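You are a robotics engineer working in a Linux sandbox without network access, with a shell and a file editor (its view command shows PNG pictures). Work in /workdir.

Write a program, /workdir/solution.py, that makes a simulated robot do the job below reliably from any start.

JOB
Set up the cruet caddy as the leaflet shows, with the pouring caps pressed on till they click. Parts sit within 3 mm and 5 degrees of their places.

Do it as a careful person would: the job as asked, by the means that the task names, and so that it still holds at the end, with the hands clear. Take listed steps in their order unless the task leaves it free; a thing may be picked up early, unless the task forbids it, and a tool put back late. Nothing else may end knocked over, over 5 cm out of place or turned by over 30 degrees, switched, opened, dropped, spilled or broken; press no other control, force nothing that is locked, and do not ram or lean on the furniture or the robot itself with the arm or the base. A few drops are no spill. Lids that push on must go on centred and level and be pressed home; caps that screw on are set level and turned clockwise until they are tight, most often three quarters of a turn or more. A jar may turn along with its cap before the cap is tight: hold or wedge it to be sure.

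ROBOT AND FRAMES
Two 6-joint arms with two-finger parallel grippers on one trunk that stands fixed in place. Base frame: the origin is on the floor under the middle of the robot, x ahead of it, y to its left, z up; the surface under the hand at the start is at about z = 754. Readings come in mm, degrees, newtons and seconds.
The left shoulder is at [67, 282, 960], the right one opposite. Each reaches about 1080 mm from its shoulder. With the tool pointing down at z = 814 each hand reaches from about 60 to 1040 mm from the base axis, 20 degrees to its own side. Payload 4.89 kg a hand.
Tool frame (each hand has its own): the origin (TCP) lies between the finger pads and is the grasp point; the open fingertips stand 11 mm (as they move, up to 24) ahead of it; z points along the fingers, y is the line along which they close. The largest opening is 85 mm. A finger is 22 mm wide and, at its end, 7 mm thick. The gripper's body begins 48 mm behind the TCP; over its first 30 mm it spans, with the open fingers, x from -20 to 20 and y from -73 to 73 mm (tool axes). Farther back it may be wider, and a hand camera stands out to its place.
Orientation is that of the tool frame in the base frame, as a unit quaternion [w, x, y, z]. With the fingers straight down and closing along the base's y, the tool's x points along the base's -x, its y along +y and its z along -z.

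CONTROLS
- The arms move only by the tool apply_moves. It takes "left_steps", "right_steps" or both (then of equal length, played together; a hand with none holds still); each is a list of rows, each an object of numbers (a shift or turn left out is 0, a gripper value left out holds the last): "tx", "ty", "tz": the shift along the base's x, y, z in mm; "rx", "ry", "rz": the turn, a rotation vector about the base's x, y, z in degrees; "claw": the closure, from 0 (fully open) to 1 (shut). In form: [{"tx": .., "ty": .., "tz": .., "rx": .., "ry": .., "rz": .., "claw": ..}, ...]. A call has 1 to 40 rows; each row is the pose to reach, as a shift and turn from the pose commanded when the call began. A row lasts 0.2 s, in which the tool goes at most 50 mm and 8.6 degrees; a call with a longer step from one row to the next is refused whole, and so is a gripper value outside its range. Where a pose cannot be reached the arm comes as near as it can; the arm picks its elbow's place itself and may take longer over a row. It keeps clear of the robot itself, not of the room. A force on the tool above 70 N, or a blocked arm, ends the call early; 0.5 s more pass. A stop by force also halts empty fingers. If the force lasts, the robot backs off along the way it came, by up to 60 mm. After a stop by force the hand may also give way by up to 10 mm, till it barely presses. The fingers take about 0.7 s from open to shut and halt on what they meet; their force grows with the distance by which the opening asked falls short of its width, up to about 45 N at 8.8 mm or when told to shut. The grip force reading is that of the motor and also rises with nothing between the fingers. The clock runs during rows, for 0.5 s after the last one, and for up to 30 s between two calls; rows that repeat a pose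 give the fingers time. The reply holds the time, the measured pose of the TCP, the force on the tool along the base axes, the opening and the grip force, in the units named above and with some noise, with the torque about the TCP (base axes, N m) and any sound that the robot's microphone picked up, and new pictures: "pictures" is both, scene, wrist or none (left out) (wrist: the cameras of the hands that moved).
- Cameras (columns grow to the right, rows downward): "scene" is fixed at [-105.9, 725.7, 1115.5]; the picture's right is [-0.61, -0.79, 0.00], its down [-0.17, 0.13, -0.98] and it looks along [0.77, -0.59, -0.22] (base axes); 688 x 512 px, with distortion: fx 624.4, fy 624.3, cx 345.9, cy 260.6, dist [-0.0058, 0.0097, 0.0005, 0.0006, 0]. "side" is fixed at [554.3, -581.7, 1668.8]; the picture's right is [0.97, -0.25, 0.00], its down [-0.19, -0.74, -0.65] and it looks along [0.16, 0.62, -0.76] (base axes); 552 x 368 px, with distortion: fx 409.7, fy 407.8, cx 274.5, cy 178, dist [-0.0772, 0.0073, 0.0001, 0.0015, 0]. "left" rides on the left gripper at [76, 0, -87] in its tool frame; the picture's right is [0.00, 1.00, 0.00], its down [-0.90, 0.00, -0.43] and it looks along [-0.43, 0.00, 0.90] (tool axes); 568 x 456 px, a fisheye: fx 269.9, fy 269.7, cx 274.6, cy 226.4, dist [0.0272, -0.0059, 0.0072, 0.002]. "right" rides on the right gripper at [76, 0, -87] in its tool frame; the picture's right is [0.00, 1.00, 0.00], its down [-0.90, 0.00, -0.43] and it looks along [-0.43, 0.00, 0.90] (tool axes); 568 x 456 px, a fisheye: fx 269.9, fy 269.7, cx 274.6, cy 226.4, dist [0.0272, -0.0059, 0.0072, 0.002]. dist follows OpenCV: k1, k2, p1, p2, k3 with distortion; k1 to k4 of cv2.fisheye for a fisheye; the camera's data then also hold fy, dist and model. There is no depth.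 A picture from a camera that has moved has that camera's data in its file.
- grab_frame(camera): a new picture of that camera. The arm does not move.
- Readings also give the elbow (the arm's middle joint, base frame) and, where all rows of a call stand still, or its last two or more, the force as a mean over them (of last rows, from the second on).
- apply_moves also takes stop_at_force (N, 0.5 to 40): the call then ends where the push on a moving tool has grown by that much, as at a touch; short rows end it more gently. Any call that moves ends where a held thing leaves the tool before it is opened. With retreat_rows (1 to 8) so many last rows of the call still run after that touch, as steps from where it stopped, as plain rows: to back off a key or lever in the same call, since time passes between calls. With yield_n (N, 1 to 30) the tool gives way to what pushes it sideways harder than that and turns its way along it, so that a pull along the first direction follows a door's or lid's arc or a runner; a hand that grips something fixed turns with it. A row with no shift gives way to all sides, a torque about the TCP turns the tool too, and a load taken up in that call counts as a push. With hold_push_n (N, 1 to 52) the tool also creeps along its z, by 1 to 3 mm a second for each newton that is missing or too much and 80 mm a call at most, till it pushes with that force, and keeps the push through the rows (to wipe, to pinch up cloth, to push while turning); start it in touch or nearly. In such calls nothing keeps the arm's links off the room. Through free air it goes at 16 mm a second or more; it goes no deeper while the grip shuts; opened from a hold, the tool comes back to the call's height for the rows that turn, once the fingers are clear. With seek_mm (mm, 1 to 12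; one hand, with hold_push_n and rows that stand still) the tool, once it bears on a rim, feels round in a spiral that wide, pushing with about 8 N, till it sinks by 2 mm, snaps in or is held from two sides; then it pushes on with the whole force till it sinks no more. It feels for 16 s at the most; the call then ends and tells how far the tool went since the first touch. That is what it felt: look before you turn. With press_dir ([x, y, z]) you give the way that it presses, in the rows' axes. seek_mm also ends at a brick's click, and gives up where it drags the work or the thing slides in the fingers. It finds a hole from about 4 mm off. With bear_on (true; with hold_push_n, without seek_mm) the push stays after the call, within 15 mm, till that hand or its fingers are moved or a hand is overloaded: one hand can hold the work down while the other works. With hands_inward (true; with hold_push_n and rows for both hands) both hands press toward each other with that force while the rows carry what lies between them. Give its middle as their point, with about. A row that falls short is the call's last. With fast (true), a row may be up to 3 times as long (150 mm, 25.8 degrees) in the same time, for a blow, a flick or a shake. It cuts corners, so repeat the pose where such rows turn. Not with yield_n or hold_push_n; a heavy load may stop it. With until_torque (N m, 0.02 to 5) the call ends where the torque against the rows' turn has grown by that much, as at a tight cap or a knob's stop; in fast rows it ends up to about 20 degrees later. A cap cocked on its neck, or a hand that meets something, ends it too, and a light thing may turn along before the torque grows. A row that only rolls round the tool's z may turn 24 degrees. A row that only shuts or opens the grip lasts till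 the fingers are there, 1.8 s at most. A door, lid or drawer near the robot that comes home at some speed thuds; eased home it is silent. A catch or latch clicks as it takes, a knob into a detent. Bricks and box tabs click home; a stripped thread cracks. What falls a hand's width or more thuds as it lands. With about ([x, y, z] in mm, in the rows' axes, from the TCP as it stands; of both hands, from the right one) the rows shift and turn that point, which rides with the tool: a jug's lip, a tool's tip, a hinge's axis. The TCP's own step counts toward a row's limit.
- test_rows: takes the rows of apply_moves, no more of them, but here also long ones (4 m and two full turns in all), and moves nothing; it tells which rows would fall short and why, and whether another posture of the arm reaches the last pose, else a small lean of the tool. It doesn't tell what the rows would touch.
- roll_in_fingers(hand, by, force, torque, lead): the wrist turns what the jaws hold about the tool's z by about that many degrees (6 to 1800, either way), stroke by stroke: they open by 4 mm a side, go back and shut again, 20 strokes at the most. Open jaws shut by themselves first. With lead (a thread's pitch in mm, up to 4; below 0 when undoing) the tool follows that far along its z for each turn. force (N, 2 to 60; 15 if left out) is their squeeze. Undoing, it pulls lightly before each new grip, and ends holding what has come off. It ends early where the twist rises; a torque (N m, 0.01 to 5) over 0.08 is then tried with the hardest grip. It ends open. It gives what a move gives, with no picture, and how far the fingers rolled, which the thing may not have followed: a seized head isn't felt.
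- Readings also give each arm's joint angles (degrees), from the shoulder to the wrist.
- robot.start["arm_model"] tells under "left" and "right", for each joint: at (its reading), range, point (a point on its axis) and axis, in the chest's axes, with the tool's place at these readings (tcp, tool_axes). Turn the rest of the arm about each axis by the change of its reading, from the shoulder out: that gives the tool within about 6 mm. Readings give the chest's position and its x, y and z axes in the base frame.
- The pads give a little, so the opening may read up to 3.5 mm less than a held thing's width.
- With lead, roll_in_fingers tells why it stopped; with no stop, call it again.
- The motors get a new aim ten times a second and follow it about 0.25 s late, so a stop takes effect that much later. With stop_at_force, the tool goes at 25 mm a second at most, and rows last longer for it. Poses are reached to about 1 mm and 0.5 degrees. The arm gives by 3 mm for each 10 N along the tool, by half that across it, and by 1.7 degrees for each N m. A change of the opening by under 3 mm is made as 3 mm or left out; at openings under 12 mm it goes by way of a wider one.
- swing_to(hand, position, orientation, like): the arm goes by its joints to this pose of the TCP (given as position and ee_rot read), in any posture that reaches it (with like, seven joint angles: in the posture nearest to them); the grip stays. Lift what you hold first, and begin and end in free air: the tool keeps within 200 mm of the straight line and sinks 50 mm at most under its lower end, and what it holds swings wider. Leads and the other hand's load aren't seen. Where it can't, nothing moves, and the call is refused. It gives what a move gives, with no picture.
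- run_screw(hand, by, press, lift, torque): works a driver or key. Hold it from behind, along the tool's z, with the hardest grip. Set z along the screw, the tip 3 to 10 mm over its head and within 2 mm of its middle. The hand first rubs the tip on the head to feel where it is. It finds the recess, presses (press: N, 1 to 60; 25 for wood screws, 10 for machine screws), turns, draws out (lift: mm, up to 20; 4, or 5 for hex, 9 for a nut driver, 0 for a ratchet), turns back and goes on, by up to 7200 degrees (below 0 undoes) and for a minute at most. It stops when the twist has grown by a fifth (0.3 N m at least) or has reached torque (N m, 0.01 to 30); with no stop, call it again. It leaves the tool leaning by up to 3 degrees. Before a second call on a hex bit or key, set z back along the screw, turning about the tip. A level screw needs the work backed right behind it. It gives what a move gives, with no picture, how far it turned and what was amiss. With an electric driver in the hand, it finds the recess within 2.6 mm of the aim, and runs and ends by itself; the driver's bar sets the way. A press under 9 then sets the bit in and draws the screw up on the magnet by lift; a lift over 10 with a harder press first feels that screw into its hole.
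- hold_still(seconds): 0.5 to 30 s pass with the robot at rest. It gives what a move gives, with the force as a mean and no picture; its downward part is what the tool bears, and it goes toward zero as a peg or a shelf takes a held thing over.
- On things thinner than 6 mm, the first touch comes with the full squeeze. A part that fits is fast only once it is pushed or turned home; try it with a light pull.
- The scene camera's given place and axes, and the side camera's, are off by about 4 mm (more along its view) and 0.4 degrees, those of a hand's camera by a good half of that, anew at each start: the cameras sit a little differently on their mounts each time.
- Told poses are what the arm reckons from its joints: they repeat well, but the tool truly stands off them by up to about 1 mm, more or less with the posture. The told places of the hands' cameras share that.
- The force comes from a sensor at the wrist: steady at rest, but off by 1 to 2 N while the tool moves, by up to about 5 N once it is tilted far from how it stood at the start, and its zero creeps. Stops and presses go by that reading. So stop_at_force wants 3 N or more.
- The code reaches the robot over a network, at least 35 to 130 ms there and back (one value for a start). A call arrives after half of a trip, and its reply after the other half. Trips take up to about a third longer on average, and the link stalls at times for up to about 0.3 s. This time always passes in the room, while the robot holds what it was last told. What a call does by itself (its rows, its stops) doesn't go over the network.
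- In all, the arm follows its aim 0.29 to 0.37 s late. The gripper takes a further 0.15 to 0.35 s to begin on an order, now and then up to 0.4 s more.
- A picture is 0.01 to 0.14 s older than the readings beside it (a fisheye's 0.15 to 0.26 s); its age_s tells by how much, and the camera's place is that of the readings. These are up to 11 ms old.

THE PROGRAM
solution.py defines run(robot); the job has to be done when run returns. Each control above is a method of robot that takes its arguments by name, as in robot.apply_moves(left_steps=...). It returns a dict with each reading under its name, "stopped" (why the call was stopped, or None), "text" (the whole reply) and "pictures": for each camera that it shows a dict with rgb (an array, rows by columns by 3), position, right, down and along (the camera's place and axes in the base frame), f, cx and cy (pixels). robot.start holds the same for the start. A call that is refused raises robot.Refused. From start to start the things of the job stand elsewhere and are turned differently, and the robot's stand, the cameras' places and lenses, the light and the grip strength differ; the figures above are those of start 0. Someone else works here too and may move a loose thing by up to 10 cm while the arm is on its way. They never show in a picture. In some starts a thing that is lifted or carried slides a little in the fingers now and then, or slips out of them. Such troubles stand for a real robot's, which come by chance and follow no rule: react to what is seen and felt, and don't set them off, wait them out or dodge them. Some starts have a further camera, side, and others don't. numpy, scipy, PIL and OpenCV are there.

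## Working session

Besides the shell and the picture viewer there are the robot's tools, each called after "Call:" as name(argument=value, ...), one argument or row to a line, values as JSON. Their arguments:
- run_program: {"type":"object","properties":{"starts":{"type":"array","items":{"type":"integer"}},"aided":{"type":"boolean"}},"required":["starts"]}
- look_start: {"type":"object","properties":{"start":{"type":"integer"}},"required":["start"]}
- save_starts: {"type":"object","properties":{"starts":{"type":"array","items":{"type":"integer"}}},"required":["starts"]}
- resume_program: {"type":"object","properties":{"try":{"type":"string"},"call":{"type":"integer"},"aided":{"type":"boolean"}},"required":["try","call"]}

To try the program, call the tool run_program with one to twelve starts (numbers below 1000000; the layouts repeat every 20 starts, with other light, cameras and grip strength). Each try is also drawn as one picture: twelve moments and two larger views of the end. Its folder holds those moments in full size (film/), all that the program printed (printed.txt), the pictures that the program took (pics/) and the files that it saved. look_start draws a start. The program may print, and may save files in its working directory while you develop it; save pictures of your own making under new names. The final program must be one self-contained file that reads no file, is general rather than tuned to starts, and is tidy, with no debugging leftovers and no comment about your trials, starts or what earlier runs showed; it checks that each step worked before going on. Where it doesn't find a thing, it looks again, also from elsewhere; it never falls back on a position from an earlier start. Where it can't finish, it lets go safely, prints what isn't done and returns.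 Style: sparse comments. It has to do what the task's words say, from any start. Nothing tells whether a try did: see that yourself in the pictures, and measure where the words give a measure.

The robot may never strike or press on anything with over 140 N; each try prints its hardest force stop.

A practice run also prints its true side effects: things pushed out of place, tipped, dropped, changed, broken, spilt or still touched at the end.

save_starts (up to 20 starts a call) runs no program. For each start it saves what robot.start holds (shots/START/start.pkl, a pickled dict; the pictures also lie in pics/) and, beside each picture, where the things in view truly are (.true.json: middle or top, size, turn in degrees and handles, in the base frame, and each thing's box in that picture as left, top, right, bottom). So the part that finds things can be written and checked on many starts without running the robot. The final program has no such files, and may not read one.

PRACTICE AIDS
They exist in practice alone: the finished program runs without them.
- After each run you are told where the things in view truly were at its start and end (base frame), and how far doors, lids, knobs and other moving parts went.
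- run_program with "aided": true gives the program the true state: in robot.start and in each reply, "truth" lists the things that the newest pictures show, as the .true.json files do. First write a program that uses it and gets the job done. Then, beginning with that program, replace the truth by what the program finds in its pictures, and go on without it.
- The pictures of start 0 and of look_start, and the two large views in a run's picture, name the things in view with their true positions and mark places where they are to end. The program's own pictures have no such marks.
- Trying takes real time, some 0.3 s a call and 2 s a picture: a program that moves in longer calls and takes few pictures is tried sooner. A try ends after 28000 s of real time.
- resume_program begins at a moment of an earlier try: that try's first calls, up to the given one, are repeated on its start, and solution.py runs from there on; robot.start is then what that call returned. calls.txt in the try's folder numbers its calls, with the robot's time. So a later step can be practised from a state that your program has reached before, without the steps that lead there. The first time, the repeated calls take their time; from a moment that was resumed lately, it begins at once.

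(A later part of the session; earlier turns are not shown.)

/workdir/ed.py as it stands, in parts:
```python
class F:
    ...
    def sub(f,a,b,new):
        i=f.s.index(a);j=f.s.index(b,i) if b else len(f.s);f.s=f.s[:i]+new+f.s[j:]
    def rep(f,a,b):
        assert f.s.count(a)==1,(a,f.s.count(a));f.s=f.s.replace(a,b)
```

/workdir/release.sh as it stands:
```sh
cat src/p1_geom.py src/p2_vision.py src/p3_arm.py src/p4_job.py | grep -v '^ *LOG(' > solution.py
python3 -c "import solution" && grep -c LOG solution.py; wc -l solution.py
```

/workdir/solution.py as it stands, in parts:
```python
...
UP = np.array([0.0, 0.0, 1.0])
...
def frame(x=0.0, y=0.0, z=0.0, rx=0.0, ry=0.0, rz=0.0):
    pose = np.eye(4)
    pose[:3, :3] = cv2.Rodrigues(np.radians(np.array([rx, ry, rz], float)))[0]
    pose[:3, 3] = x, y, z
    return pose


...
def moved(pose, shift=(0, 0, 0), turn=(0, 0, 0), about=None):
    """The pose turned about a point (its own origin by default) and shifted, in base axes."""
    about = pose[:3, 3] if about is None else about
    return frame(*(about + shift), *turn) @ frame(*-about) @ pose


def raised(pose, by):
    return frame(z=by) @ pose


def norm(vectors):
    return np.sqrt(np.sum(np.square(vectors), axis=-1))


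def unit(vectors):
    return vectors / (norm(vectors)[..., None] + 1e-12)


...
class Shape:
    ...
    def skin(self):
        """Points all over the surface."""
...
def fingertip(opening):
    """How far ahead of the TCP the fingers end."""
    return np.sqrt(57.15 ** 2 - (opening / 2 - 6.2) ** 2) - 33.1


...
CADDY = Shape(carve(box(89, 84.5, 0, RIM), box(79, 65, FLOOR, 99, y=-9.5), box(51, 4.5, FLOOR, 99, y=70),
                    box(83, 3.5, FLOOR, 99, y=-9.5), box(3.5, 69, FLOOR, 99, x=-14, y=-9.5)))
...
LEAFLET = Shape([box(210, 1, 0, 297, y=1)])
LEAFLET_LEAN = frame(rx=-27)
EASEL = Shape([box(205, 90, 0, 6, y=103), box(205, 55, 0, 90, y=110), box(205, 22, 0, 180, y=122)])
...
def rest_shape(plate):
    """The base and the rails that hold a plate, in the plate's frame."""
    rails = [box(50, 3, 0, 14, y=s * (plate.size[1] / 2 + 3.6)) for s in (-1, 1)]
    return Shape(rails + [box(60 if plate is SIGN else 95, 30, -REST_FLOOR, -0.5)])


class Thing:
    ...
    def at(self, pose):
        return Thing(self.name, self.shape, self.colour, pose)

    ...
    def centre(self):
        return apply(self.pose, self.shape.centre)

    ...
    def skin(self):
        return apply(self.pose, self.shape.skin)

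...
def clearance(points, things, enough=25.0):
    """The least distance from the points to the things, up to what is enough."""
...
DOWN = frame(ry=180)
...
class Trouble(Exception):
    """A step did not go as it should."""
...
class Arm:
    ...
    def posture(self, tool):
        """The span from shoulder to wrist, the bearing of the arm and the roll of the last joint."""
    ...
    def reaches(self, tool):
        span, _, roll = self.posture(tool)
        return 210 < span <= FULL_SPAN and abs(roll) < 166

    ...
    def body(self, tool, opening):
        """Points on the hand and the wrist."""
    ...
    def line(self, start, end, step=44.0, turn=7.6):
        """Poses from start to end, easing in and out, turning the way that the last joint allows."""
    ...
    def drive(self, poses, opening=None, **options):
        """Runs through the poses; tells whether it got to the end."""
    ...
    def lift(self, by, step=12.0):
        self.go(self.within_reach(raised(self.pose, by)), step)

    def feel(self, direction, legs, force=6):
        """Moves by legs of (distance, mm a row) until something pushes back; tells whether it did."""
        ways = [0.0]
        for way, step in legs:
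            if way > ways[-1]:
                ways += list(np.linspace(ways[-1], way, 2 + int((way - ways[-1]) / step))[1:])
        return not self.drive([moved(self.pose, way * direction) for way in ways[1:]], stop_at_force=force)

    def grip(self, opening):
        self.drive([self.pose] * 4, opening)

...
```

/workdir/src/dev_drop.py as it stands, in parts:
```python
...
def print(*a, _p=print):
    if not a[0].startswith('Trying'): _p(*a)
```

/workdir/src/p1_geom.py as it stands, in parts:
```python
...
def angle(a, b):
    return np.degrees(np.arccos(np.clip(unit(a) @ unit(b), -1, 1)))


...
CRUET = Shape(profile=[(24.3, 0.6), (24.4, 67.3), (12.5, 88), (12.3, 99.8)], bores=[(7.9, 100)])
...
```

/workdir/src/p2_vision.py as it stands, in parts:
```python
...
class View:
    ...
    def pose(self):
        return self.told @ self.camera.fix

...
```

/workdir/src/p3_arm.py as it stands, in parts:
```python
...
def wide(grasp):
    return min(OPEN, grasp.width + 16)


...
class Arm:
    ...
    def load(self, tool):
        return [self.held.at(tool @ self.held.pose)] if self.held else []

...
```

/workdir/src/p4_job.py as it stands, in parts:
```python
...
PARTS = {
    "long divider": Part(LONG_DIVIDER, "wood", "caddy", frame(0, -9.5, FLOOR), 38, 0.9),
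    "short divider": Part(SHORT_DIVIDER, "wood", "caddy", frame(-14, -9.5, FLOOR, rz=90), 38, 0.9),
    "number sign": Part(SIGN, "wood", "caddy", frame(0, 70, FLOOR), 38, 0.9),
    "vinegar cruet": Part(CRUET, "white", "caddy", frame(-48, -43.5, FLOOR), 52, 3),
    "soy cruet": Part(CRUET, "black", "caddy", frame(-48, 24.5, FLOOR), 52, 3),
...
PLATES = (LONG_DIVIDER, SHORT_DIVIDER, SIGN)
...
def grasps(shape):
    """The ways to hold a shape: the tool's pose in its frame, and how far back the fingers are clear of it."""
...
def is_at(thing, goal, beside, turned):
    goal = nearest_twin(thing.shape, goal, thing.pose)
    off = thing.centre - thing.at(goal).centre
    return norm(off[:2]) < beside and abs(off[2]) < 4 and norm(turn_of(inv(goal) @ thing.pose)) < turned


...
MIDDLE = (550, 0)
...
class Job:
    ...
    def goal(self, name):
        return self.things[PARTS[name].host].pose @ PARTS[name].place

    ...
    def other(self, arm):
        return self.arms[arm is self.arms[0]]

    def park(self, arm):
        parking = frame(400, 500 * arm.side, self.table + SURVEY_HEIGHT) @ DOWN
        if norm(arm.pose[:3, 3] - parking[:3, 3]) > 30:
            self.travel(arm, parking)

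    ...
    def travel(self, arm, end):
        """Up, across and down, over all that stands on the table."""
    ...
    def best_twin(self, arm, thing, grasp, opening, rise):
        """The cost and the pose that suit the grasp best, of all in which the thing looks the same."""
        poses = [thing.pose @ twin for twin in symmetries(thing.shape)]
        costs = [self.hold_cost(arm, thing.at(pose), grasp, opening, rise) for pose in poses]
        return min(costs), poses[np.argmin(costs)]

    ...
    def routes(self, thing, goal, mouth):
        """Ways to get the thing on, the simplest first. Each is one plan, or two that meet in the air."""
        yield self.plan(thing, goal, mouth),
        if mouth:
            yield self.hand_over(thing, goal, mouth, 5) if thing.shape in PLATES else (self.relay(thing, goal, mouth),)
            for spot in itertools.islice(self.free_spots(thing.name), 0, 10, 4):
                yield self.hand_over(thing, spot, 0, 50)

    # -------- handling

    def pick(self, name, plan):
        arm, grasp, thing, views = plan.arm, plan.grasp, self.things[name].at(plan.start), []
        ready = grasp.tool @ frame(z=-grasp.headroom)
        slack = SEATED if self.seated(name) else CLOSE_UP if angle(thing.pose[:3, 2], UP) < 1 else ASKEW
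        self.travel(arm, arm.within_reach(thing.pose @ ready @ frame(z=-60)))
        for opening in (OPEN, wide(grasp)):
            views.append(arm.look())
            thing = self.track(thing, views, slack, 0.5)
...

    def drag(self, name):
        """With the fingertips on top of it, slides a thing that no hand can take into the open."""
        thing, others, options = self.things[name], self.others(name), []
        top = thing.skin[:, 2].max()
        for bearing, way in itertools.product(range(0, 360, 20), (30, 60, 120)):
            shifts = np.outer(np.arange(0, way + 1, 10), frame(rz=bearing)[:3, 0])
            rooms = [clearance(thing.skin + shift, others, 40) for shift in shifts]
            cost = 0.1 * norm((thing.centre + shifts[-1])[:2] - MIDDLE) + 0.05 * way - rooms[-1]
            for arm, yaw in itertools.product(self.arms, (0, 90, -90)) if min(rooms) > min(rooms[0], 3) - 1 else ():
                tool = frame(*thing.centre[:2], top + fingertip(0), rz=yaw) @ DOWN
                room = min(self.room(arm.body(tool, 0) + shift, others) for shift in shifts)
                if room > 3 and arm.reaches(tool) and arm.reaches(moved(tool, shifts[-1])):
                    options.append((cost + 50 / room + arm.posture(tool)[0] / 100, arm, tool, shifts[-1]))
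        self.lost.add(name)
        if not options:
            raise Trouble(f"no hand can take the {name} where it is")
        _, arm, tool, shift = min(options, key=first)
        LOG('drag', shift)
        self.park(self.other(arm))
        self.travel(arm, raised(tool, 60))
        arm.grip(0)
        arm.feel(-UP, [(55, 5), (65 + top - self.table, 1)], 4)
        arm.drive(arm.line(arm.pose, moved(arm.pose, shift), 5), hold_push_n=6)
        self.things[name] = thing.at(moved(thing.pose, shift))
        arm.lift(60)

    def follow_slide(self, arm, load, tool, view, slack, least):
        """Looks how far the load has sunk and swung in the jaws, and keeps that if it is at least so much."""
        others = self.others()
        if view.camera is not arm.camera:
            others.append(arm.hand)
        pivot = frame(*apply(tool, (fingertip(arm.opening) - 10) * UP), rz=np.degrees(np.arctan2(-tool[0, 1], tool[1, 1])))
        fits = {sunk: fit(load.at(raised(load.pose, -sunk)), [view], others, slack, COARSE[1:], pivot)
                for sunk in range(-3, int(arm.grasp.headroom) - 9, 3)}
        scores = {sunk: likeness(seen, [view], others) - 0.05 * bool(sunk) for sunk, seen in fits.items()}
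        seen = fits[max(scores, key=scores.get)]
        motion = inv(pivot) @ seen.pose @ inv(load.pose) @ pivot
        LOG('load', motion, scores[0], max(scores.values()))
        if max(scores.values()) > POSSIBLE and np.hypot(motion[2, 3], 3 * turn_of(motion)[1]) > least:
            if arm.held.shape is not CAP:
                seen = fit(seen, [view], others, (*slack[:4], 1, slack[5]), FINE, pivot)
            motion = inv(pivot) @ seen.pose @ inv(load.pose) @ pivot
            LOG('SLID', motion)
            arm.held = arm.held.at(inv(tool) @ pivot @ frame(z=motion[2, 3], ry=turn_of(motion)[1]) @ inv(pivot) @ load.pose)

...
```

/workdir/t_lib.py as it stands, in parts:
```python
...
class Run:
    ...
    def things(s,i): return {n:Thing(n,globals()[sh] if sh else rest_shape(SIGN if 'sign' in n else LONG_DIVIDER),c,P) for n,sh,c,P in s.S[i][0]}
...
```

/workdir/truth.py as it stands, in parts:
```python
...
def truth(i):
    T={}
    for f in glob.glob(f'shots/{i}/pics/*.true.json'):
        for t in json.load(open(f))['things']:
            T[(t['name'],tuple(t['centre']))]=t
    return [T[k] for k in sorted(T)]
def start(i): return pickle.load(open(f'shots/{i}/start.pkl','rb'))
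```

View /workdir/runs/016_start115/film.png

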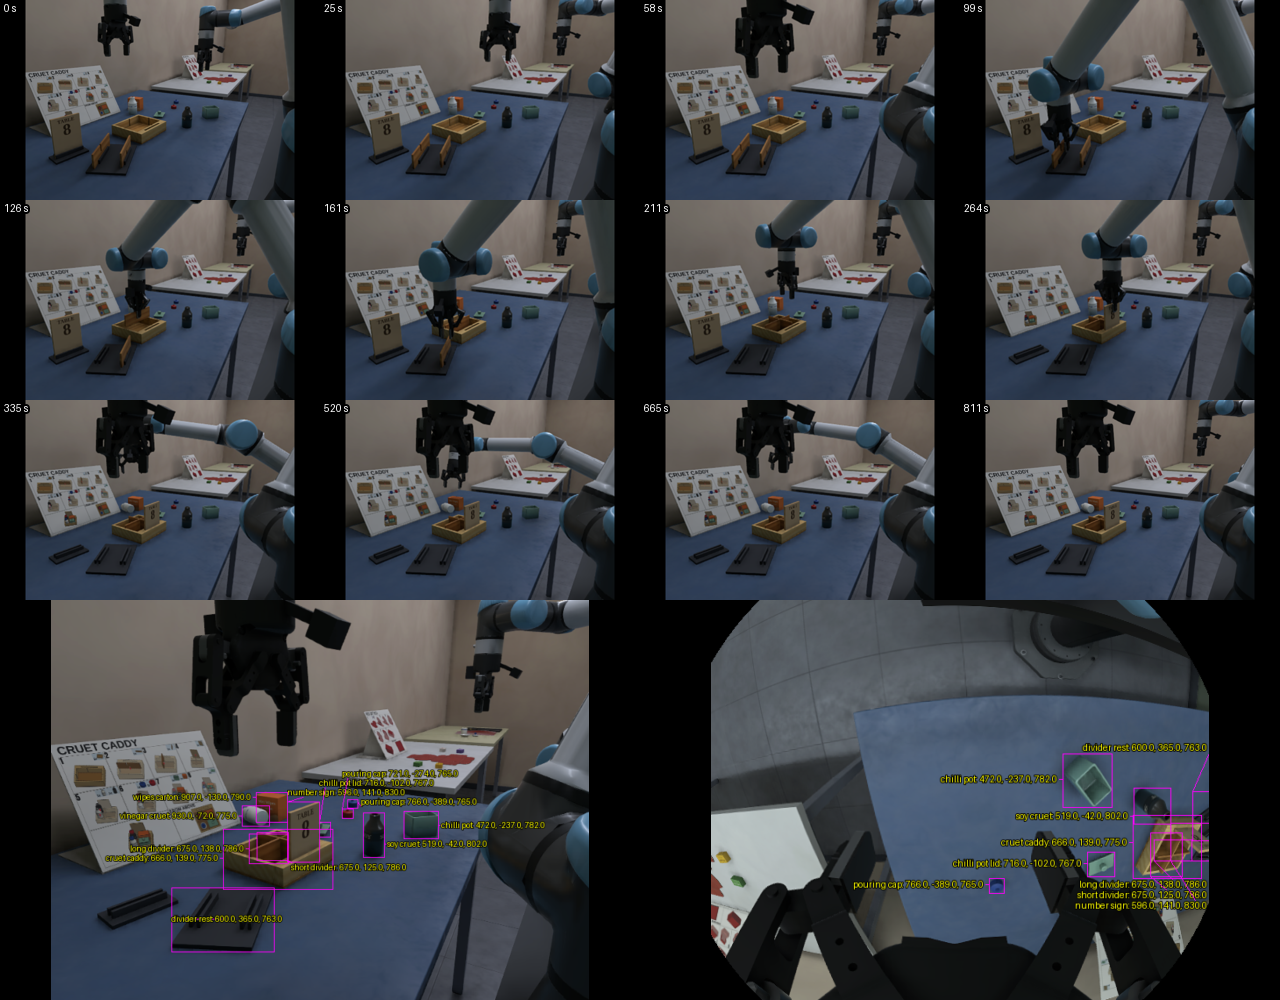

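```bash
cd /workdir && ls runs/016_start115 runs/016_start115/pics | tail -30; cat rp.py t_lib.py; cat src/dev_resume.py src/dev_drop.py; tail -5 runs/016_start115/calls.txt | cut -c1-200
```

```text
224_right.json
224_right.png
227_right.json
227_right.png
229_right.json
229_right.png
232_right.json
232_right.png
234_right.json
234_right.png
236_right.json
236_right.png
238_right.json
238_right.png
240_right.json
240_right.png
243_right.json
243_right.png
245_right.json
245_right.png
248_right.json
248_right.png
250_right.json
250_right.png
252_right.json
252_right.png
254_right.json
254_right.png
256_right.json
256_right.png
"""Replays a recorded run with its own solution.py and keeps the program's beliefs at each picture."""
import sys,pickle,os,numpy as np,cv2
cv2.setNumThreads(1)
def replay(d):
    if os.path.exists(d+'/state.pkl'): return pickle.load(open(d+'/state.pkl','rb'))
    s,rec=pickle.load(open(d+'/rec.pkl','rb'));G={};exec(open(d+'/solution.py').read(),G)
    nm={id(v):k for k,v in G.items() if isinstance(v,G['Shape'])}
    pack=lambda t:(t.name,nm.get(id(t.shape)),t.colour,t.pose)
    S={}
    class R:
        start=s;Refused=KeyError;i=0
        def apply_moves(self,**k):
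            r=dict(rec[R.i][2]);R.i+=1
            if r.get('pictures'):
                r['pictures']={h:dict(p,rgb=cv2.imdecode(p['rgb'],1)) for h,p in r['pictures'].items()}
                S[R.i]=([pack(t) for t in job.others()],{a.name:a.held and pack(a.held) for a in job.arms})
            return r
    job=G['Job'](R())
    try: job.work()
    except IndexError: pass
    out=S,{a.name:(a.camera.fix,a.camera.zoom,a.camera.mounts) for a in job.arms},job.table
    pickle.dump(out,open(d+'/state.pkl','wb'));return out
if __name__=='__main__':
    for d in sys.argv[1:]: replay(d)
import sys,pickle,time
exec(open('src/p1_geom.py').read()+open('src/p2_vision.py').read())
np.set_printoptions(precision=2,suppress=True,linewidth=170)
cv2.setNumThreads(1)
def tool(r,h):
    w,x,y,z=r[h+'_ee_rot'];return frame(*r[h+'_position'],*Rotation.from_quat([x,y,z,w]).as_rotvec(degrees=True))
yaw=lambda T:np.degrees(np.arctan2(T[1,0],T[0,0]))
def load(n):
    T,log=pickle.load(open(f'data/survey{n}.pkl','rb'));cams={'left':Camera(),'right':Camera()};V=[]
    for name,h,p,r in log:
        p['rgb']=cv2.imdecode(p['rgb'],1);v=View(cams[h],p,tool(r,h),85);v.kind=name;v.h=h;V.append(v)
    return T,cams,V
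SH={'cruet caddy':(CADDY,'wood'),'leaflet':(LEAFLET,'white'),'number sign':(SIGN,'wood'),'long divider':(LONG_DIVIDER,'wood'),'short divider':(SHORT_DIVIDER,'wood'),'wipes carton':(CARTON,'orange'),'vinegar cruet':(CRUET,'white'),'soy cruet':(CRUET,'black'),'chilli pot':(POT,'green'),'chilli pot lid':(LID,'green'),'pouring cap':(CAP,'red')}
def true_thing(t):
    sh,c=SH[t['name']];P=frame(*t['centre'][:2],t['foot_top_z'][0],rz=t['yaw'])
    if sh is LEAFLET: P=P@frame(y=-96.5)@LEAFLET_LEAN
    return Thing(t['name'],sh,c,P)
def colmap(v):
    px=np.dstack(np.meshgrid(np.arange(568),np.arange(456)));o=np.zeros((456,568,3))
    for c,k in dict(wood=(0,130,130),orange=(0,100,255),red=(60,0,255),blue=(255,0,0),green=(0,255,0),white=(200,200,200),black=(90,0,90)).items(): o+=v.has_colour(c,px)[...,None]*k
    return np.clip(o,0,255).astype(np.uint8)
def overlay(v,things,k=1,others=()):
    im=cv2.resize((255*(v.lens['rgb'][...,::-1]/255.)**.75).astype(np.uint8),None,fx=k,fy=k,interpolation=cv2.INTER_CUBIC)
    for t in things:
        e=visible_edges(t,v,[o for o in list(things)+list(others) if o is not t])
        for u in (v.project(apply(t.pose,e[0]))+.5)*k-.5: cv2.circle(im,(int(u[0]*8),int(u[1]*8)),6,(0,0,255),-1,cv2.LINE_AA,3)
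    return im
class Run:
    def __init__(s,d):
        import rp
        d='runs/'+d if not d.startswith('runs') else d
        s.S,c,s.table=rp.replay(d);s.start,s.rec=pickle.load(open(d+'/rec.pkl','rb'));s.cams={};s.d=d
        for h in c:
            s.cams[h]=Camera();s.cams[h].fix,s.cams[h].zoom,s.cams[h].mounts=c[h]
    def view(s,i):
        r=s.rec[i-1][2];(h,p),=r['pictures'].items()
        v=View(s.cams[h],dict(p,rgb=cv2.imdecode(p['rgb'],1)),tool(r,h),r[h+'_grip_width']);v.h=h;return v
    def things(s,i): return {n:Thing(n,globals()[sh] if sh else rest_shape(SIGN if 'sign' in n else LONG_DIVIDER),c,P) for n,sh,c,P in s.S[i][0]}
    def held(s,i,v):
        x=s.S[i][1][v.h]
        return x and Thing(x[0],globals()[x[1]],x[2],v.tool@x[3])
    def truth(s,i,name): return [t for t in s.rec[i-1][2].get('truth') or [] if t['name']==name]
def crop(v,things,centre,k=4,w=400,others=()):
    im=overlay(v,things,k,others);u=((v.project(centre)+.5)*k).astype(int)
    im=cv2.copyMakeBorder(im,w,w,w,w,0);return im[u[1]+w//2:u[1]+w//2+w,u[0]+w//2:u[0]+w//2+w]


_know = Job.get_to_know_the_table
def _know2(self):
    self.handled = {'long divider', 'short divider'}
    _know(self)
    self.lost.add('short divider'); self.placed.add('long divider')
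    self.things['short divider'].pose = frame(543, 292, self.table)
    self.note(self.things['long divider'].at(self.goal('long divider')))
    for n, p in (('long', (670, 303)), ('short', (587, 289))):
        self.note(Thing(f'rest of the {n} divider', rest_shape(LONG_DIVIDER), 'black', frame(*p, self.table + 8, rz=-81)))
    _DROPPED.add('short divider')
Job.get_to_know_the_table = _know2


_hover = Job.hover
_DROPPED = {'number sign'}
def _drop_hover(self, arm, name, height):
    rng = np.random.default_rng(int(self.table * 1000) + list(PARTS).index(name))
    if name in _DROPPED or rng.random() > 0.75:
        return _hover(self, arm, name, height)
    _DROPPED.add(name)
    arm.lift(105, 30)
    to = unit((self.goal(name)[:3, 3] - arm.pose[:3, 3]) * (1, 1, 0))
    way = rng.uniform(-40, 90)
    if way > 10:
        arm.go(arm.within_reach(moved(arm.pose, to * way)))
    arm.drive([arm.within_reach(moved(arm.pose, to * k * 28)) for k in (.4, 1.2, 2.2, 3.2, 4, 4.4)], loose(arm.grasp))
    LOG('TROUBLE DROP')
    raise Trouble('drop')
Job.hover = _drop_hover
def print(*a, _p=print):
    if not a[0].startswith('Trying'): _p(*a)
210 770.9 s apply_moves
211 774.3 s apply_moves
212 775.2 s apply_moves
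213 806.6 s apply_moves
214 811.0 s apply_moves
```

```bash
cd /workdir && cat t_plan.py; cat drops.py; ls shots | head -30; cat truth.py; cat ed.py
```

```text
import sys,pickle,time,glob
import solution as S
from solution import *
from multiprocessing import Pool
cv2.setNumThreads(1)
CASES=[('long divider',dict(rx=90)),('short divider',dict(rx=90)),('soy cruet',dict(rx=90)),('red cap',dict(rx=143)),('red cap',dict(rx=90)),('chilli pot',dict(rx=90)),('chilli pot',dict(ry=90)),('chilli pot',dict(rx=180)),('wipes carton',dict(rx=90)),('wipes carton',dict(ry=90)),('wipes carton',dict(rx=180)),('pot lid',dict(rx=180)),('pot lid',dict(rx=134)),('pot lid',dict(ry=150))]
if sys.argv[1:]: CASES=[CASES[int(a)] for a in sys.argv[1:]]
def job_of(d):
    st,c,table=pickle.load(open(d+'/state.pkl','rb'))
    class R: start=pickle.load(open(d+'/rec.pkl','rb'))[0]
    j=Job(R);j.table=table;i=min(i for i in st if len(st[i][0])>12)
    for n,sh,c,P in st[i][0]: j.things[n]=Thing(n,getattr(S,sh) if sh else rest_shape(SIGN if 'sign' in n else LONG_DIVIDER),c,P)
    j.lost=set();return j
def one(case):
    name,st=case;o=[];rng=np.random.default_rng(1)
    for d in sorted(glob.glob('runs/011_*'))[::2]+['runs/011_start77']:
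        j=job_of(d);th=j.things[name]
        for n in PARTS:
            if n==name: break
            j.things[n]=j.things[n].at(j.goal(n))
        while True:
            c=th.centre+rng.uniform(0,.5)*(j.goal(name)[:3,3]-th.centre)+rng.normal(0,50,3)
            f=th.at(frame(*c,rz=rng.uniform(0,360))@frame(**st)@frame(*-th.shape.centre));f=f.at(raised(f.pose,j.table-f.skin[:,2].min()))
            if clearance(f.skin,j.others(name))>0: break
        j.things[name]=f;t=time.time()
        r=next((r for r in j.routes(f,j.goal(name),PARTS[name].mouth) if r[0].cost<np.inf),None)
        o.append(('--' if not r else 'DH'[len(r)-1]+'%d/%d/%d'%(r[0].cost,angle((r[0].start@r[0].grasp.tool)[:3,2],-UP),angle((r[-1].goal@r[-1].grasp.tool)[:3,2],-UP)))+' %.0fs'%(time.time()-t))
    return '%s %s: '%case+', '.join(o)
if __name__=="__main__":
    for x in Pool(2).imap(one,CASES): print(x,flush=True)
from t_lib import *
import glob,re
TN={'pot lid':'chilli pot lid','blue cap':'pouring cap','red cap':'pouring cap','caddy':'cruet caddy'}
def drops(d):
    R=Run(d);keys=sorted(R.S);first={}
    for i in keys: first={**first,**R.things(i)}
    for l in open(d+'/log.txt'):
        m=re.match(r'\[(\d+)\] DROP ([a-z ]+) (\S+) (\S+)',l)
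        if m:
            idx=[i for i in keys if i<=int(m[1])][-3:];n=m[2];xy=np.array([float(m[3]),float(m[4])])
            tr=R.truth(idx[-1],TN.get(n,n)) or R.truth(idx[-2],TN.get(n,n))
            t=min(tr,key=lambda t:norm(t['centre'][:2]-xy)) if tr else None
            yield R,first[n],[R.view(i) for i in idx],list(R.things(idx[-1]).values()),xy,t
if __name__=='__main__':
    ims=[]
    for d in sorted(glob.glob('runs/012_*')):
        o=[]
        for R,th,V,oth,xy,t in drops(d):
            o.append('%s %s'%(th.name[:5],t and t['tilt']))
            if t and t['tilt']>3:
                im=crop(V[1],[],np.array(t['centre']),3 if 'cap' in th.name else 1.4 if th.colour=='wood' else 2,230);cv2.putText(im,'%s %s %d'%(d[-2:],th.name[:5],t['tilt']),(2,14),0,.5,(0,255,255));ims.append(im)
        print(d,', '.join(o))
    while len(ims)%7: ims.append(ims[0]*0)
    cv2.imwrite('v/a.png',np.vstack([np.hstack(ims[k:k+7]) for k in range(0,len(ims),7)]))
0
1
10
11
12
13
14
15
16
17
18
19
2
3
4
5
6
7
8
9
import pickle,json,glob
def truth(i):
    T={}
    for f in glob.glob(f'shots/{i}/pics/*.true.json'):
        for t in json.load(open(f))['things']:
            T[(t['name'],tuple(t['centre']))]=t
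    return [T[k] for k in sorted(T)]
def start(i): return pickle.load(open(f'shots/{i}/start.pkl','rb'))
class F:
    def __init__(f,p): f.p='src/'+p;f.s=open(f.p).read()
    def __enter__(f): return f
    def __exit__(f,e,*a):
        if not e: open(f.p,'w').write(f.s)
    def sub(f,a,b,new):
        i=f.s.index(a);j=f.s.index(b,i) if b else len(f.s);f.s=f.s[:i]+new+f.s[j:]
    def rep(f,a,b):
        assert f.s.count(a)==1,(a,f.s.count(a));f.s=f.s.replace(a,b)
```

```bash
cd /workdir && cat > slips.py <<'EOF'
import glob,pickle,re,os
for d in sorted(glob.glob('runs/*')):
    if not os.path.exists(d+'/log.txt') or int(d[5:8]) in (12,13,14,15): continue
    L=open(d+'/log.txt').read().split('\n');cur=''
    for l in L:
        if ' == ' in l: cur=l[:30]
        if '*' in l and 'left the tool' in l:
            i=int(l[1:l.index(']')]);s,rec=pickle.load(open(d+'/rec.pkl','rb'));n,k,r=rec[i-1];h='left' if 'left_steps' in k else 'right'
            print(d,cur,rec[i-2][2][h+'_position'],r[h+'_position'])
EOF
python3 slips.py; python3 -c "
import truth
for t in truth.truth(15): print({k:v for k,v in t.items() if k!='box'})" | cut -c1-260
```

```text
runs/007_start44 [159] == red cap (8.44 left) [535.1, 100.9, 891.4] [533.9, 101.2, 896.7]
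runs/007_start48 [33] == long divider (8.33 lef [670.9, 298.2, 846.1] [666.6, 286.1, 929.9]
runs/007_start48 [162] == blue cap (9.27 right) [617.3, 24.8, 899.6] [615.9, 24.1, 902.8]
runs/007_start48 [191] == red cap (9.07 right) [549.9, 18.3, 898.7] [548.9, 17.5, 903.9]
runs/007_start49 [208] == wipes carton (31.05 r [818.4, -328.5, 816.8] [818.3, -328.4, 816.4]
runs/007_start53 [157] == red cap (8.40 right) [641.2, 52.2, 897.2] [640.6, 51.5, 901.0]
runs/010_start48 [453] == wipes carton 39.65 ri [728.5, -277.9, 1003.9] [661.9, -144.6, 1003.8]
runs/010_start60 [195] == red cap 8.51 left 10 [580.2, 155.0, 892.9] [578.3, 155.1, 901.4]
runs/010_start65 [115] == vinegar cruet 10.81 r [790.3, -186.2, 816.5] [790.3, -186.1, 846.2]
runs/011_start67 [266] == wipes carton 27.79 le [560.4, -1.4, 815.0] [560.5, -1.5, 815.1]
runs/011_start67 [266] == wipes carton 27.79 le [560.5, -1.4, 815.1] [560.5, -1.4, 814.8]
runs/011_start71 [192] == red cap 8.38 right 10 [503.7, 155.2, 884.3] [503.2, 154.0, 887.8]
runs/011_start72 [249] == wipes carton inf None [1017.7, -383.4, 821.1] [1017.5, -383.5, 821.5]
runs/011_start75 [192] == red cap 8.60 right 10 [721.4, -275.0, 806.4] [721.7, -274.7, 910.2]
runs/011_start77 [62] == short divider 22.38 le [492.4, 440.7, 933.4] [651.8, 290.3, 933.5]
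{'name': 'chilli pot', 'centre': [472.0, -237.0, 782.0], 'size': [78.0, 52.0, 60.0], 'yaw': 48.0, 'tilt': 0, 'foot_top_z': [752.0, 812.0]}
{'name': 'chilli pot lid', 'centre': [716.0, -102.0, 767.0], 'size': [78.0, 52.0, 29.0], 'yaw': -69.0, 'tilt': 0, 'foot_top_z': [752.0, 781.0]}
{'name': 'cruet caddy', 'centre': [666.0, 139.0, 775.0], 'size': [178.0, 169.0, 46.0], 'yaw': 88.0, 'tilt': 0, 'foot_top_z': [752.0, 798.0]}
{'name': 'divider rest', 'centre': [601.0, 365.0, 763.0], 'size': [190.0, 125.0, 22.0], 'yaw': -61.0, 'tilt': 0, 'foot_top_z': [752.0, 774.0]}
{'name': 'long divider', 'centre': [637.0, 386.0, 786.0], 'size': [165.0, 6.0, 52.0], 'yaw': -61.0, 'tilt': 0, 'foot_top_z': [760.0, 812.0]}
{'name': 'number sign', 'centre': [752.0, 435.0, 830.0], 'size': [100.0, 8.0, 140.0], 'yaw': -98.0, 'tilt': 0, 'foot_top_z': [760.0, 900.0]}
{'name': 'pouring cap', 'centre': [721.0, -274.0, 765.0], 'size': [35.0, 35.0, 26.0], 'yaw': -31.0, 'tilt': 0, 'foot_top_z': [752.0, 778.0]}
{'name': 'pouring cap', 'centre': [766.0, -389.0, 765.0], 'size': [35.0, 35.0, 26.0], 'yaw': -46.0, 'tilt': 0, 'foot_top_z': [752.0, 778.0]}
{'name': 'short divider', 'centre': [564.0, 345.0, 786.0], 'size': [137.0, 6.0, 52.0], 'yaw': -61.0, 'tilt': 0, 'foot_top_z': [760.0, 812.0]}
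{'name': 'soy cruet', 'centre': [519.0, -42.0, 802.0], 'size': [49.0, 49.0, 100.0], 'yaw': 156.0, 'tilt': 0, 'foot_top_z': [752.0, 852.0]}
{'name': 'vinegar cruet', 'centre': [863.0, -48.0, 802.0], 'size': [49.0, 49.0, 100.0], 'yaw': 50.0, 'tilt': 0, 'foot_top_z': [752.0, 852.0]}
{'name': 'wipes carton', 'centre': [904.0, -124.0, 790.0], 'size': [80.0, 50.0, 75.0], 'yaw': -169.0, 'tilt': 0, 'foot_top_z': [752.0, 827.0]}
```

```bash
cd /workdir && cat > t_mc.py <<'EOF'
"""Offline: random fallen poses on all layouts, following the planned routes kinematically."""
import os;os.environ['OMP_NUM_THREADS']='1'
import sys,pickle,time,glob,truth
import solution as S
from solution import *
from multiprocessing import Pool
cv2.setNumThreads(1)
NM={'cruet caddy':'caddy','chilli pot lid':'pot lid'}
ST={'long divider':[dict(rx=90),dict(rx=-90)],'short divider':[dict(rx=90)],'number sign':[dict(rx=90)],'vinegar cruet':[dict(rx=90)],'soy cruet':[dict(rx=90)],
 'blue cap':[dict(rx=143),dict(rx=90)],'red cap':[dict(rx=143),dict(rx=90)],'chilli pot':[dict(rx=90),dict(rx=90),dict(ry=90),dict(rx=180)],
 'wipes carton':[dict(rx=90),dict(rx=90),dict(ry=90),dict(rx=180)],'pot lid':[dict(rx=180),dict(rx=134),dict(ry=150)]}
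def job_of(i):
    class R: start=truth.start(i)
    j=Job(R);caps=['red cap','blue cap']
    for t in truth.truth(i):
        n=NM.get(t['name'],t['name']);P=frame(*t['centre'][:2],t['foot_top_z'][0],rz=t['yaw'])
        if n=='pouring cap': n=caps.pop()
        if n=='caddy': j.things[n]=Thing(n,CADDY,'wood',P);j.table=P[2,3]
        elif n=='leaflet':
            P=P@frame(y=-96.5);j.things['easel']=Thing('easel',EASEL,pose=P);j.things[n]=Thing(n,LEAFLET,'white',P@LEAFLET_LEAN)
        elif n in PARTS:
            j.things[n].pose=P
            if PARTS[n].shape in PLATES: j.things['rest of the '+n]=Thing('rest of the '+n,rest_shape(PARTS[n].shape),'black',P)
    j.lost={n for n in PARTS if j.things[n].pose is None};return j
def scene(name,i,seed=0):
    rng=np.random.default_rng([i,seed,list(PARTS).index(name)]);j=job_of(i);th=j.things[name]
    if th.pose is None: return None
    for n in PARTS:
        if n==name: break
        j.things[n]=j.things[n].at(j.goal(n));j.lost.discard(n)
    while True:
        c=th.centre+max(0,rng.uniform(-1,.7))*(j.goal(name)[:3,3]-th.centre)+rng.normal(0,55,3)
        f=th.at(frame(*c,rz=rng.uniform(0,360))@frame(**rng.choice(ST[name]))@frame(*-th.shape.centre));f=f.at(raised(f.pose,j.table-f.skin[:,2].min()))
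        for k in range(12):
            if clearance(f.skin,j.others(name))>0: j.things[name]=f;return j
            f=f.at(moved(f.pose,4*unit((th.centre-f.centre)*(1,1,0))))
def chain(j,name):
    s=''
    for _ in range(5):
        f=j.things[name];g=j.goal(name)
        r=next((r for r in j.routes(f,g,PARTS[name].mouth) if r[0].cost<np.inf),None)
        if r:
            s+='DH'[len(r)-1]
            if is_at(f.at(r[-1].goal),g,1,1): return s
            j.things[name]=f.at(r[-1].goal)
        else:
            d=j.plan_drag(f)
            if not d: return s+'--'
            s+='d';j.things[name]=f.at(moved(f.pose,d[-1]))
    return s+'--'
def one(a):
    j=scene(*a)
    if not j: return '?'
    c=j.things[a[0]].centre;t=time.time();s=chain(j,a[0])
    return s+('(%d: %d,%d)'%(a[1],*c[:2]) if '-' in s else '')+(' %ds'%(time.time()-t) if time.time()-t>60 else '')
if __name__=="__main__":
    P=Pool(2)
    for k in sys.argv[1:]:
        name=list(PARTS)[int(k)];t=time.time();print(name,' '.join(P.map(one,[(name,i) for i in range(20)],1)),'%ds'%(time.time()-t),flush=True)
EOF
python3 - <<'EOF'
from ed import F
with F('p4_job.py') as f:
    f.sub('    def drag(self, name):','    def follow_slide','''    def drag(self, name):
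        """With the fingertips on top of it, slides a thing that no hand can take into the open."""
        thing = self.things[name]
        plan = self.plan_drag(thing)
        self.lost.add(name)
        if not plan:
            raise Trouble(f"no hand can take the {name} where it is")
        _, arm, tool, shift = plan
        LOG('drag', shift)
        self.park(self.other(arm))
        self.travel(arm, raised(tool, 60))
        arm.grip(0)
        arm.feel(-UP, [(55, 5), (65 + tool[2, 3] - self.table, 1)], 4)
        arm.drive(arm.line(arm.pose, moved(arm.pose, shift), 5), hold_push_n=6)
        self.things[name] = thing.at(moved(thing.pose, shift))
        arm.lift(60)

''')
    f.rep('''    # -------- handling
''','''    def plan_drag(self, thing):
        others, top, options = self.others(thing.name), thing.skin[:, 2].max(), []
        for bearing, way in itertools.product(range(0, 360, 20), (30, 60, 120)):
            shifts = np.outer(np.arange(0, way + 1, 10), frame(rz=bearing)[:3, 0])
            rooms = [clearance(thing.skin + shift, others, 40) for shift in shifts]
            cost = 0.1 * norm((thing.centre + shifts[-1])[:2] - MIDDLE) + 0.05 * way - rooms[-1]
            for arm, yaw in itertools.product(self.arms, (0, 90, -90)) if min(rooms) > min(rooms[0], 3) - 1 else ():
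                tool = frame(*thing.centre[:2], top + fingertip(0), rz=yaw) @ DOWN
                room = min(self.room(arm.body(tool, 0) + shift, others) for shift in shifts)
                if room > 3 and arm.reaches(tool) and arm.reaches(moved(tool, shifts[-1])):
                    options.append((cost + 50 / room + arm.posture(tool)[0] / 100, arm, tool, shifts[-1]))
        return min(options, key=first, default=None)

    # -------- handling
''')
EOF
sh release.sh; python3 - <<'EOF'
import truth
for i in range(20):
    T=truth.truth(i);print(i,len(T),[(t['centre'][:2],t['yaw']) for t in T if t['name'] in('leaflet','cruet caddy')])
EOF
ls data
```

```text
0
1583 solution.py
0 13 [([622.0, 186.0], 62.0)]
1 13 [([618.0, 56.0], -115.0)]
2 13 [([619.0, 149.0], -3.0)]
3 13 [([529.0, 5.0], -71.0)]
4 13 [([492.0, 70.0], -117.0)]
5 13 [([618.0, 66.0], 85.0)]
6 13 [([585.0, 10.0], -3.0)]
7 13 [([589.0, 194.0], 166.0)]
8 13 [([568.0, 67.0], 96.0)]
9 13 [([729.0, 64.0], -33.0)]
10 13 [([806.0, 84.0], -9.0)]
11 14 [([537.0, 110.0], -26.0), ([950.0, 218.0], -83.0)]
12 13 [([763.0, -34.0], 140.0)]
13 12 [([648.0, 106.0], 110.0)]
14 13 [([772.0, -6.0], 81.0)]
15 12 [([666.0, 139.0], 88.0)]
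16 13 [([558.0, 23.0], 99.0)]
17 13 [([742.0, 184.0], -84.0)]
18 13 [([659.0, 65.0], -171.0)]
19 14 [([570.0, 42.0], 171.0), ([995.0, 102.0], -89.0)]
log0.pkl
survey20.pkl
survey21.pkl
survey22.pkl
survey23.pkl
survey24.pkl
survey25.pkl
survey26.pkl
survey27.pkl
survey28.pkl
survey29.pkl
x0.npy
```

```bash
cd /workdir && python3 - <<'EOF'
import truth,glob,pickle,os,re
L={i:{} for i in range(20)}
for i in range(20):
    for t in truth.truth(i): L[i][(t['name'],round(t['centre'][0]/8) if 'cap' in t['name'] else 0)]=t
for i in range(10):
    T,_=pickle.load(open(f'data/survey{20+i}.pkl','rb'))
    for t in (T.values() if isinstance(T,dict) else T):
        if 'cap' not in t['name']: L[i].setdefault((t['name'],0),t)
for d in sorted(glob.glob('runs/*')):
    i=int(re.findall(r'\d+',d)[-1])%20
    if len(L[i])>=14 or not os.path.exists(d+'/rec.pkl'): continue
    s,rec=pickle.load(open(d+'/rec.pkl','rb'))
    for n,k,r in rec[:35]:
        for t in r.get('truth') or []:
            if 'cap' not in t['name']: L[i].setdefault((t['name'],0),t)
print({i:(len(L[i]),L[i].get(('leaflet',0),{}).get('centre')) for i in L})
pickle.dump({i:list(L[i].values()) for i in L},open('data/layouts.pkl','wb'))
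EOF
```

```text
{0: (14, [1049.0, 145.0, 886.0]), 1: (14, [1084.0, 157.0, 877.0]), 2: (14, [1032.0, 72.0, 873.0]), 3: (14, [994.0, 25.0, 876.0]), 4: (14, [1050.0, 199.0, 883.0]), 5: (14, [1083.0, 31.0, 875.0]), 6: (14, [987.0, 157.0, 878.0]), 7: (14, [1045.0, 211.0, 873.0]), 8: (14, [968.0, 86.0, 889.0]), 9: (14, [1016.0, -63.0, 875.0]), 10: (14, [1058.0, 155.0, 883.0]), 11: (14, [950.0, 218.0, 876.0]), 12: (14, [1050.0, -80.0, 876.0]), 13: (14, [1001.0, -16.0, 890.0]), 14: (14, [1018.0, 31.0, 891.0]), 15: (14, [1042.0, 175.0, 885.0]), 16: (14, [951.0, 101.0, 882.0]), 17: (14, [987.0, 162.0, 889.0]), 18: (14, [1018.0, 35.0, 876.0]), 19: (14, [995.0, 102.0, 875.0])}
```

```bash
cd /workdir && python3 - <<'EOF'
s=open('t_mc.py').read()
s=s.replace("    for t in truth.truth(i):\n","    for t in pickle.load(open('data/layouts.pkl','rb'))[i]:\n").replace("t['foot_top_z'][0],rz","754+8*(n in list(PARTS)[:3]),rz")
open('t_mc.py','w').write(s)
EOF
timeout 570 python3 t_mc.py 3 5 0
```

```text
vinegar cruet DD DD DD HD DD DD HD HD DD DD DD DD DD DD DD DD DD DD HD DD 39s
blue cap HD HD HD DD HD HD HD dHD HD HD HD HD HD DD HD HD DD DD DD DD 107s
long divider H H H H H --(5: 831,240) H H H H H H H H H H H HD H H 11s
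```

```bash
cd /workdir && python3 - <<'EOF'
s=open('t_mc.py').read()
s=s[:s.index("        name=list(PARTS)[int(k)]")]+"""        name=list(PARTS)[int(k)];t=time.time();print(name,dict(collections.Counter(P.map(one,[(name,i,s) for i in range(20) for s in range(int(os.environ.get('N',3)))],1))),'%ds'%(time.time()-t),flush=True)
"""
s=s.replace("'(%d: %d,%d)'%(a[1],*c[:2])","'(%d/%d: %d,%d)'%(*a[1:],*c[:2])")
open('t_mc.py','w').write(s)
EOF
timeout 2500 python3 t_mc.py 0 1 3 4 5 7 8 9 > mc.txt 2>&1; cat mc.txt
```

```text
Still running in the background as job /tmp/bash_jobs.1000/a2ece08d3a00 (pid 4677).
```

View /workdir/runs/016_start115/pics/254_right.png

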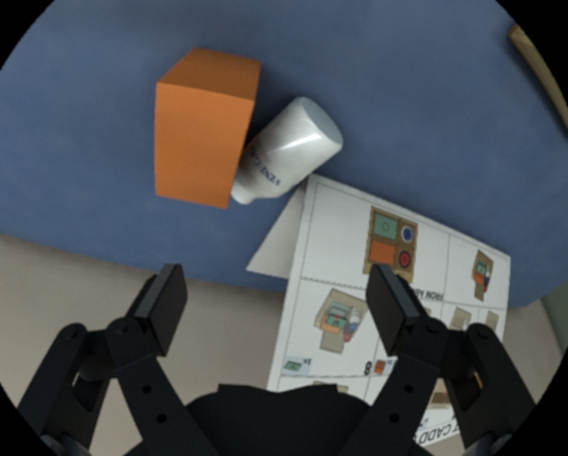

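```bash
cd /workdir && cat > t115.py <<'EOF'
from t_mc import *
import json
def scene115():
    p=json.load(open('runs/016_start115/pics/254_right.json'))
    def bp(u):
        d=np.subtract(u,(p['cx'],p['cy']))/p['f'];a=norm(d);r=np.c_[p['right'],p['down'],p['along']]@np.r_[unit(d)*np.sin(a),np.cos(a)]
        return p['position']+r*(775-p['position'][2])/r[2]
    ax=unit(bp((241,198))-bp((320,125)))
    j=job_of(15)
    for n in list(PARTS)[:3]: j.things[n]=j.things[n].at(j.goal(n))
    j.things['wipes carton'].pose=frame(907,-130,754,rz=-175)
    j.things['vinegar cruet'].pose=frame(930,-72,754+24.4,*np.cross(UP,ax)*90)@frame(z=-50)
    return j
if __name__=='__main__':
    j=scene115();th=j.things['vinegar cruet'];print(th.pose[:3,2],[(o.name,round(clearance(th.skin,[o]),1)) for o in j.others(th.name) if clearance(th.skin,[o])<25])
    for arm,g in itertools.product(j.arms,grasps(CRUET)):
        c,P=j.best_twin(arm,th,g,wide(g),35)
        if c<np.inf: print(arm.name,round(c),g.tool[:3,3].round(),angle((P@g.tool)[:3,2],-UP).round())
    print(len(grasps(CRUET)),chain(j,th.name))
EOF
python3 t115.py; cat mc.txt
```

```text
[ 9.48504888e-01 -3.16762494e-01  1.62704885e-14] [('wipes carton', np.float64(1.5)), ('leaflet', np.float64(19.5))]
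right 168 [12.  0. 13.] 46.0
right 168 [-12.   0.  13.] 46.0
right 164 [-12.   0.  13.] 46.0
right 164 [12.  0. 13.] 46.0
left 163 [-12.   0.  13.] 46.0
left 163 [12.  0. 13.] 46.0
80 HD
long divider {'H': 55, '--(5/0: 831,240)': 1, '--(5/2: 775,111)': 1, 'dH': 1, '--(16/2: 620,168)': 1, 'HD': 1} 32s
short divider {'H': 60} 34s
vinegar cruet {'DD': 51, 'dDD': 1, 'HD': 8} 113s
soy cruet {'DD': 45, 'HD': 15} 120s
blue cap {'HD': 34, 'DD': 25, 'dHD': 1} 274s
```

```bash
cd /workdir && sleep 420; cat mc.txt
```

```text
long divider {'H': 55, '--(5/0: 831,240)': 1, '--(5/2: 775,111)': 1, 'dH': 1, '--(16/2: 620,168)': 1, 'HD': 1} 32s
short divider {'H': 60} 34s
vinegar cruet {'DD': 51, 'dDD': 1, 'HD': 8} 113s
soy cruet {'DD': 45, 'HD': 15} 120s
blue cap {'HD': 34, 'DD': 25, 'dHD': 1} 274s
chilli pot {'DD': 36, 'HD': 24} 245s
wipes carton {'HD': 24, 'DD': 34, '--(7/1: 1074,-151)': 1, '--(7/2: 1008,-54)': 1} 199s
```

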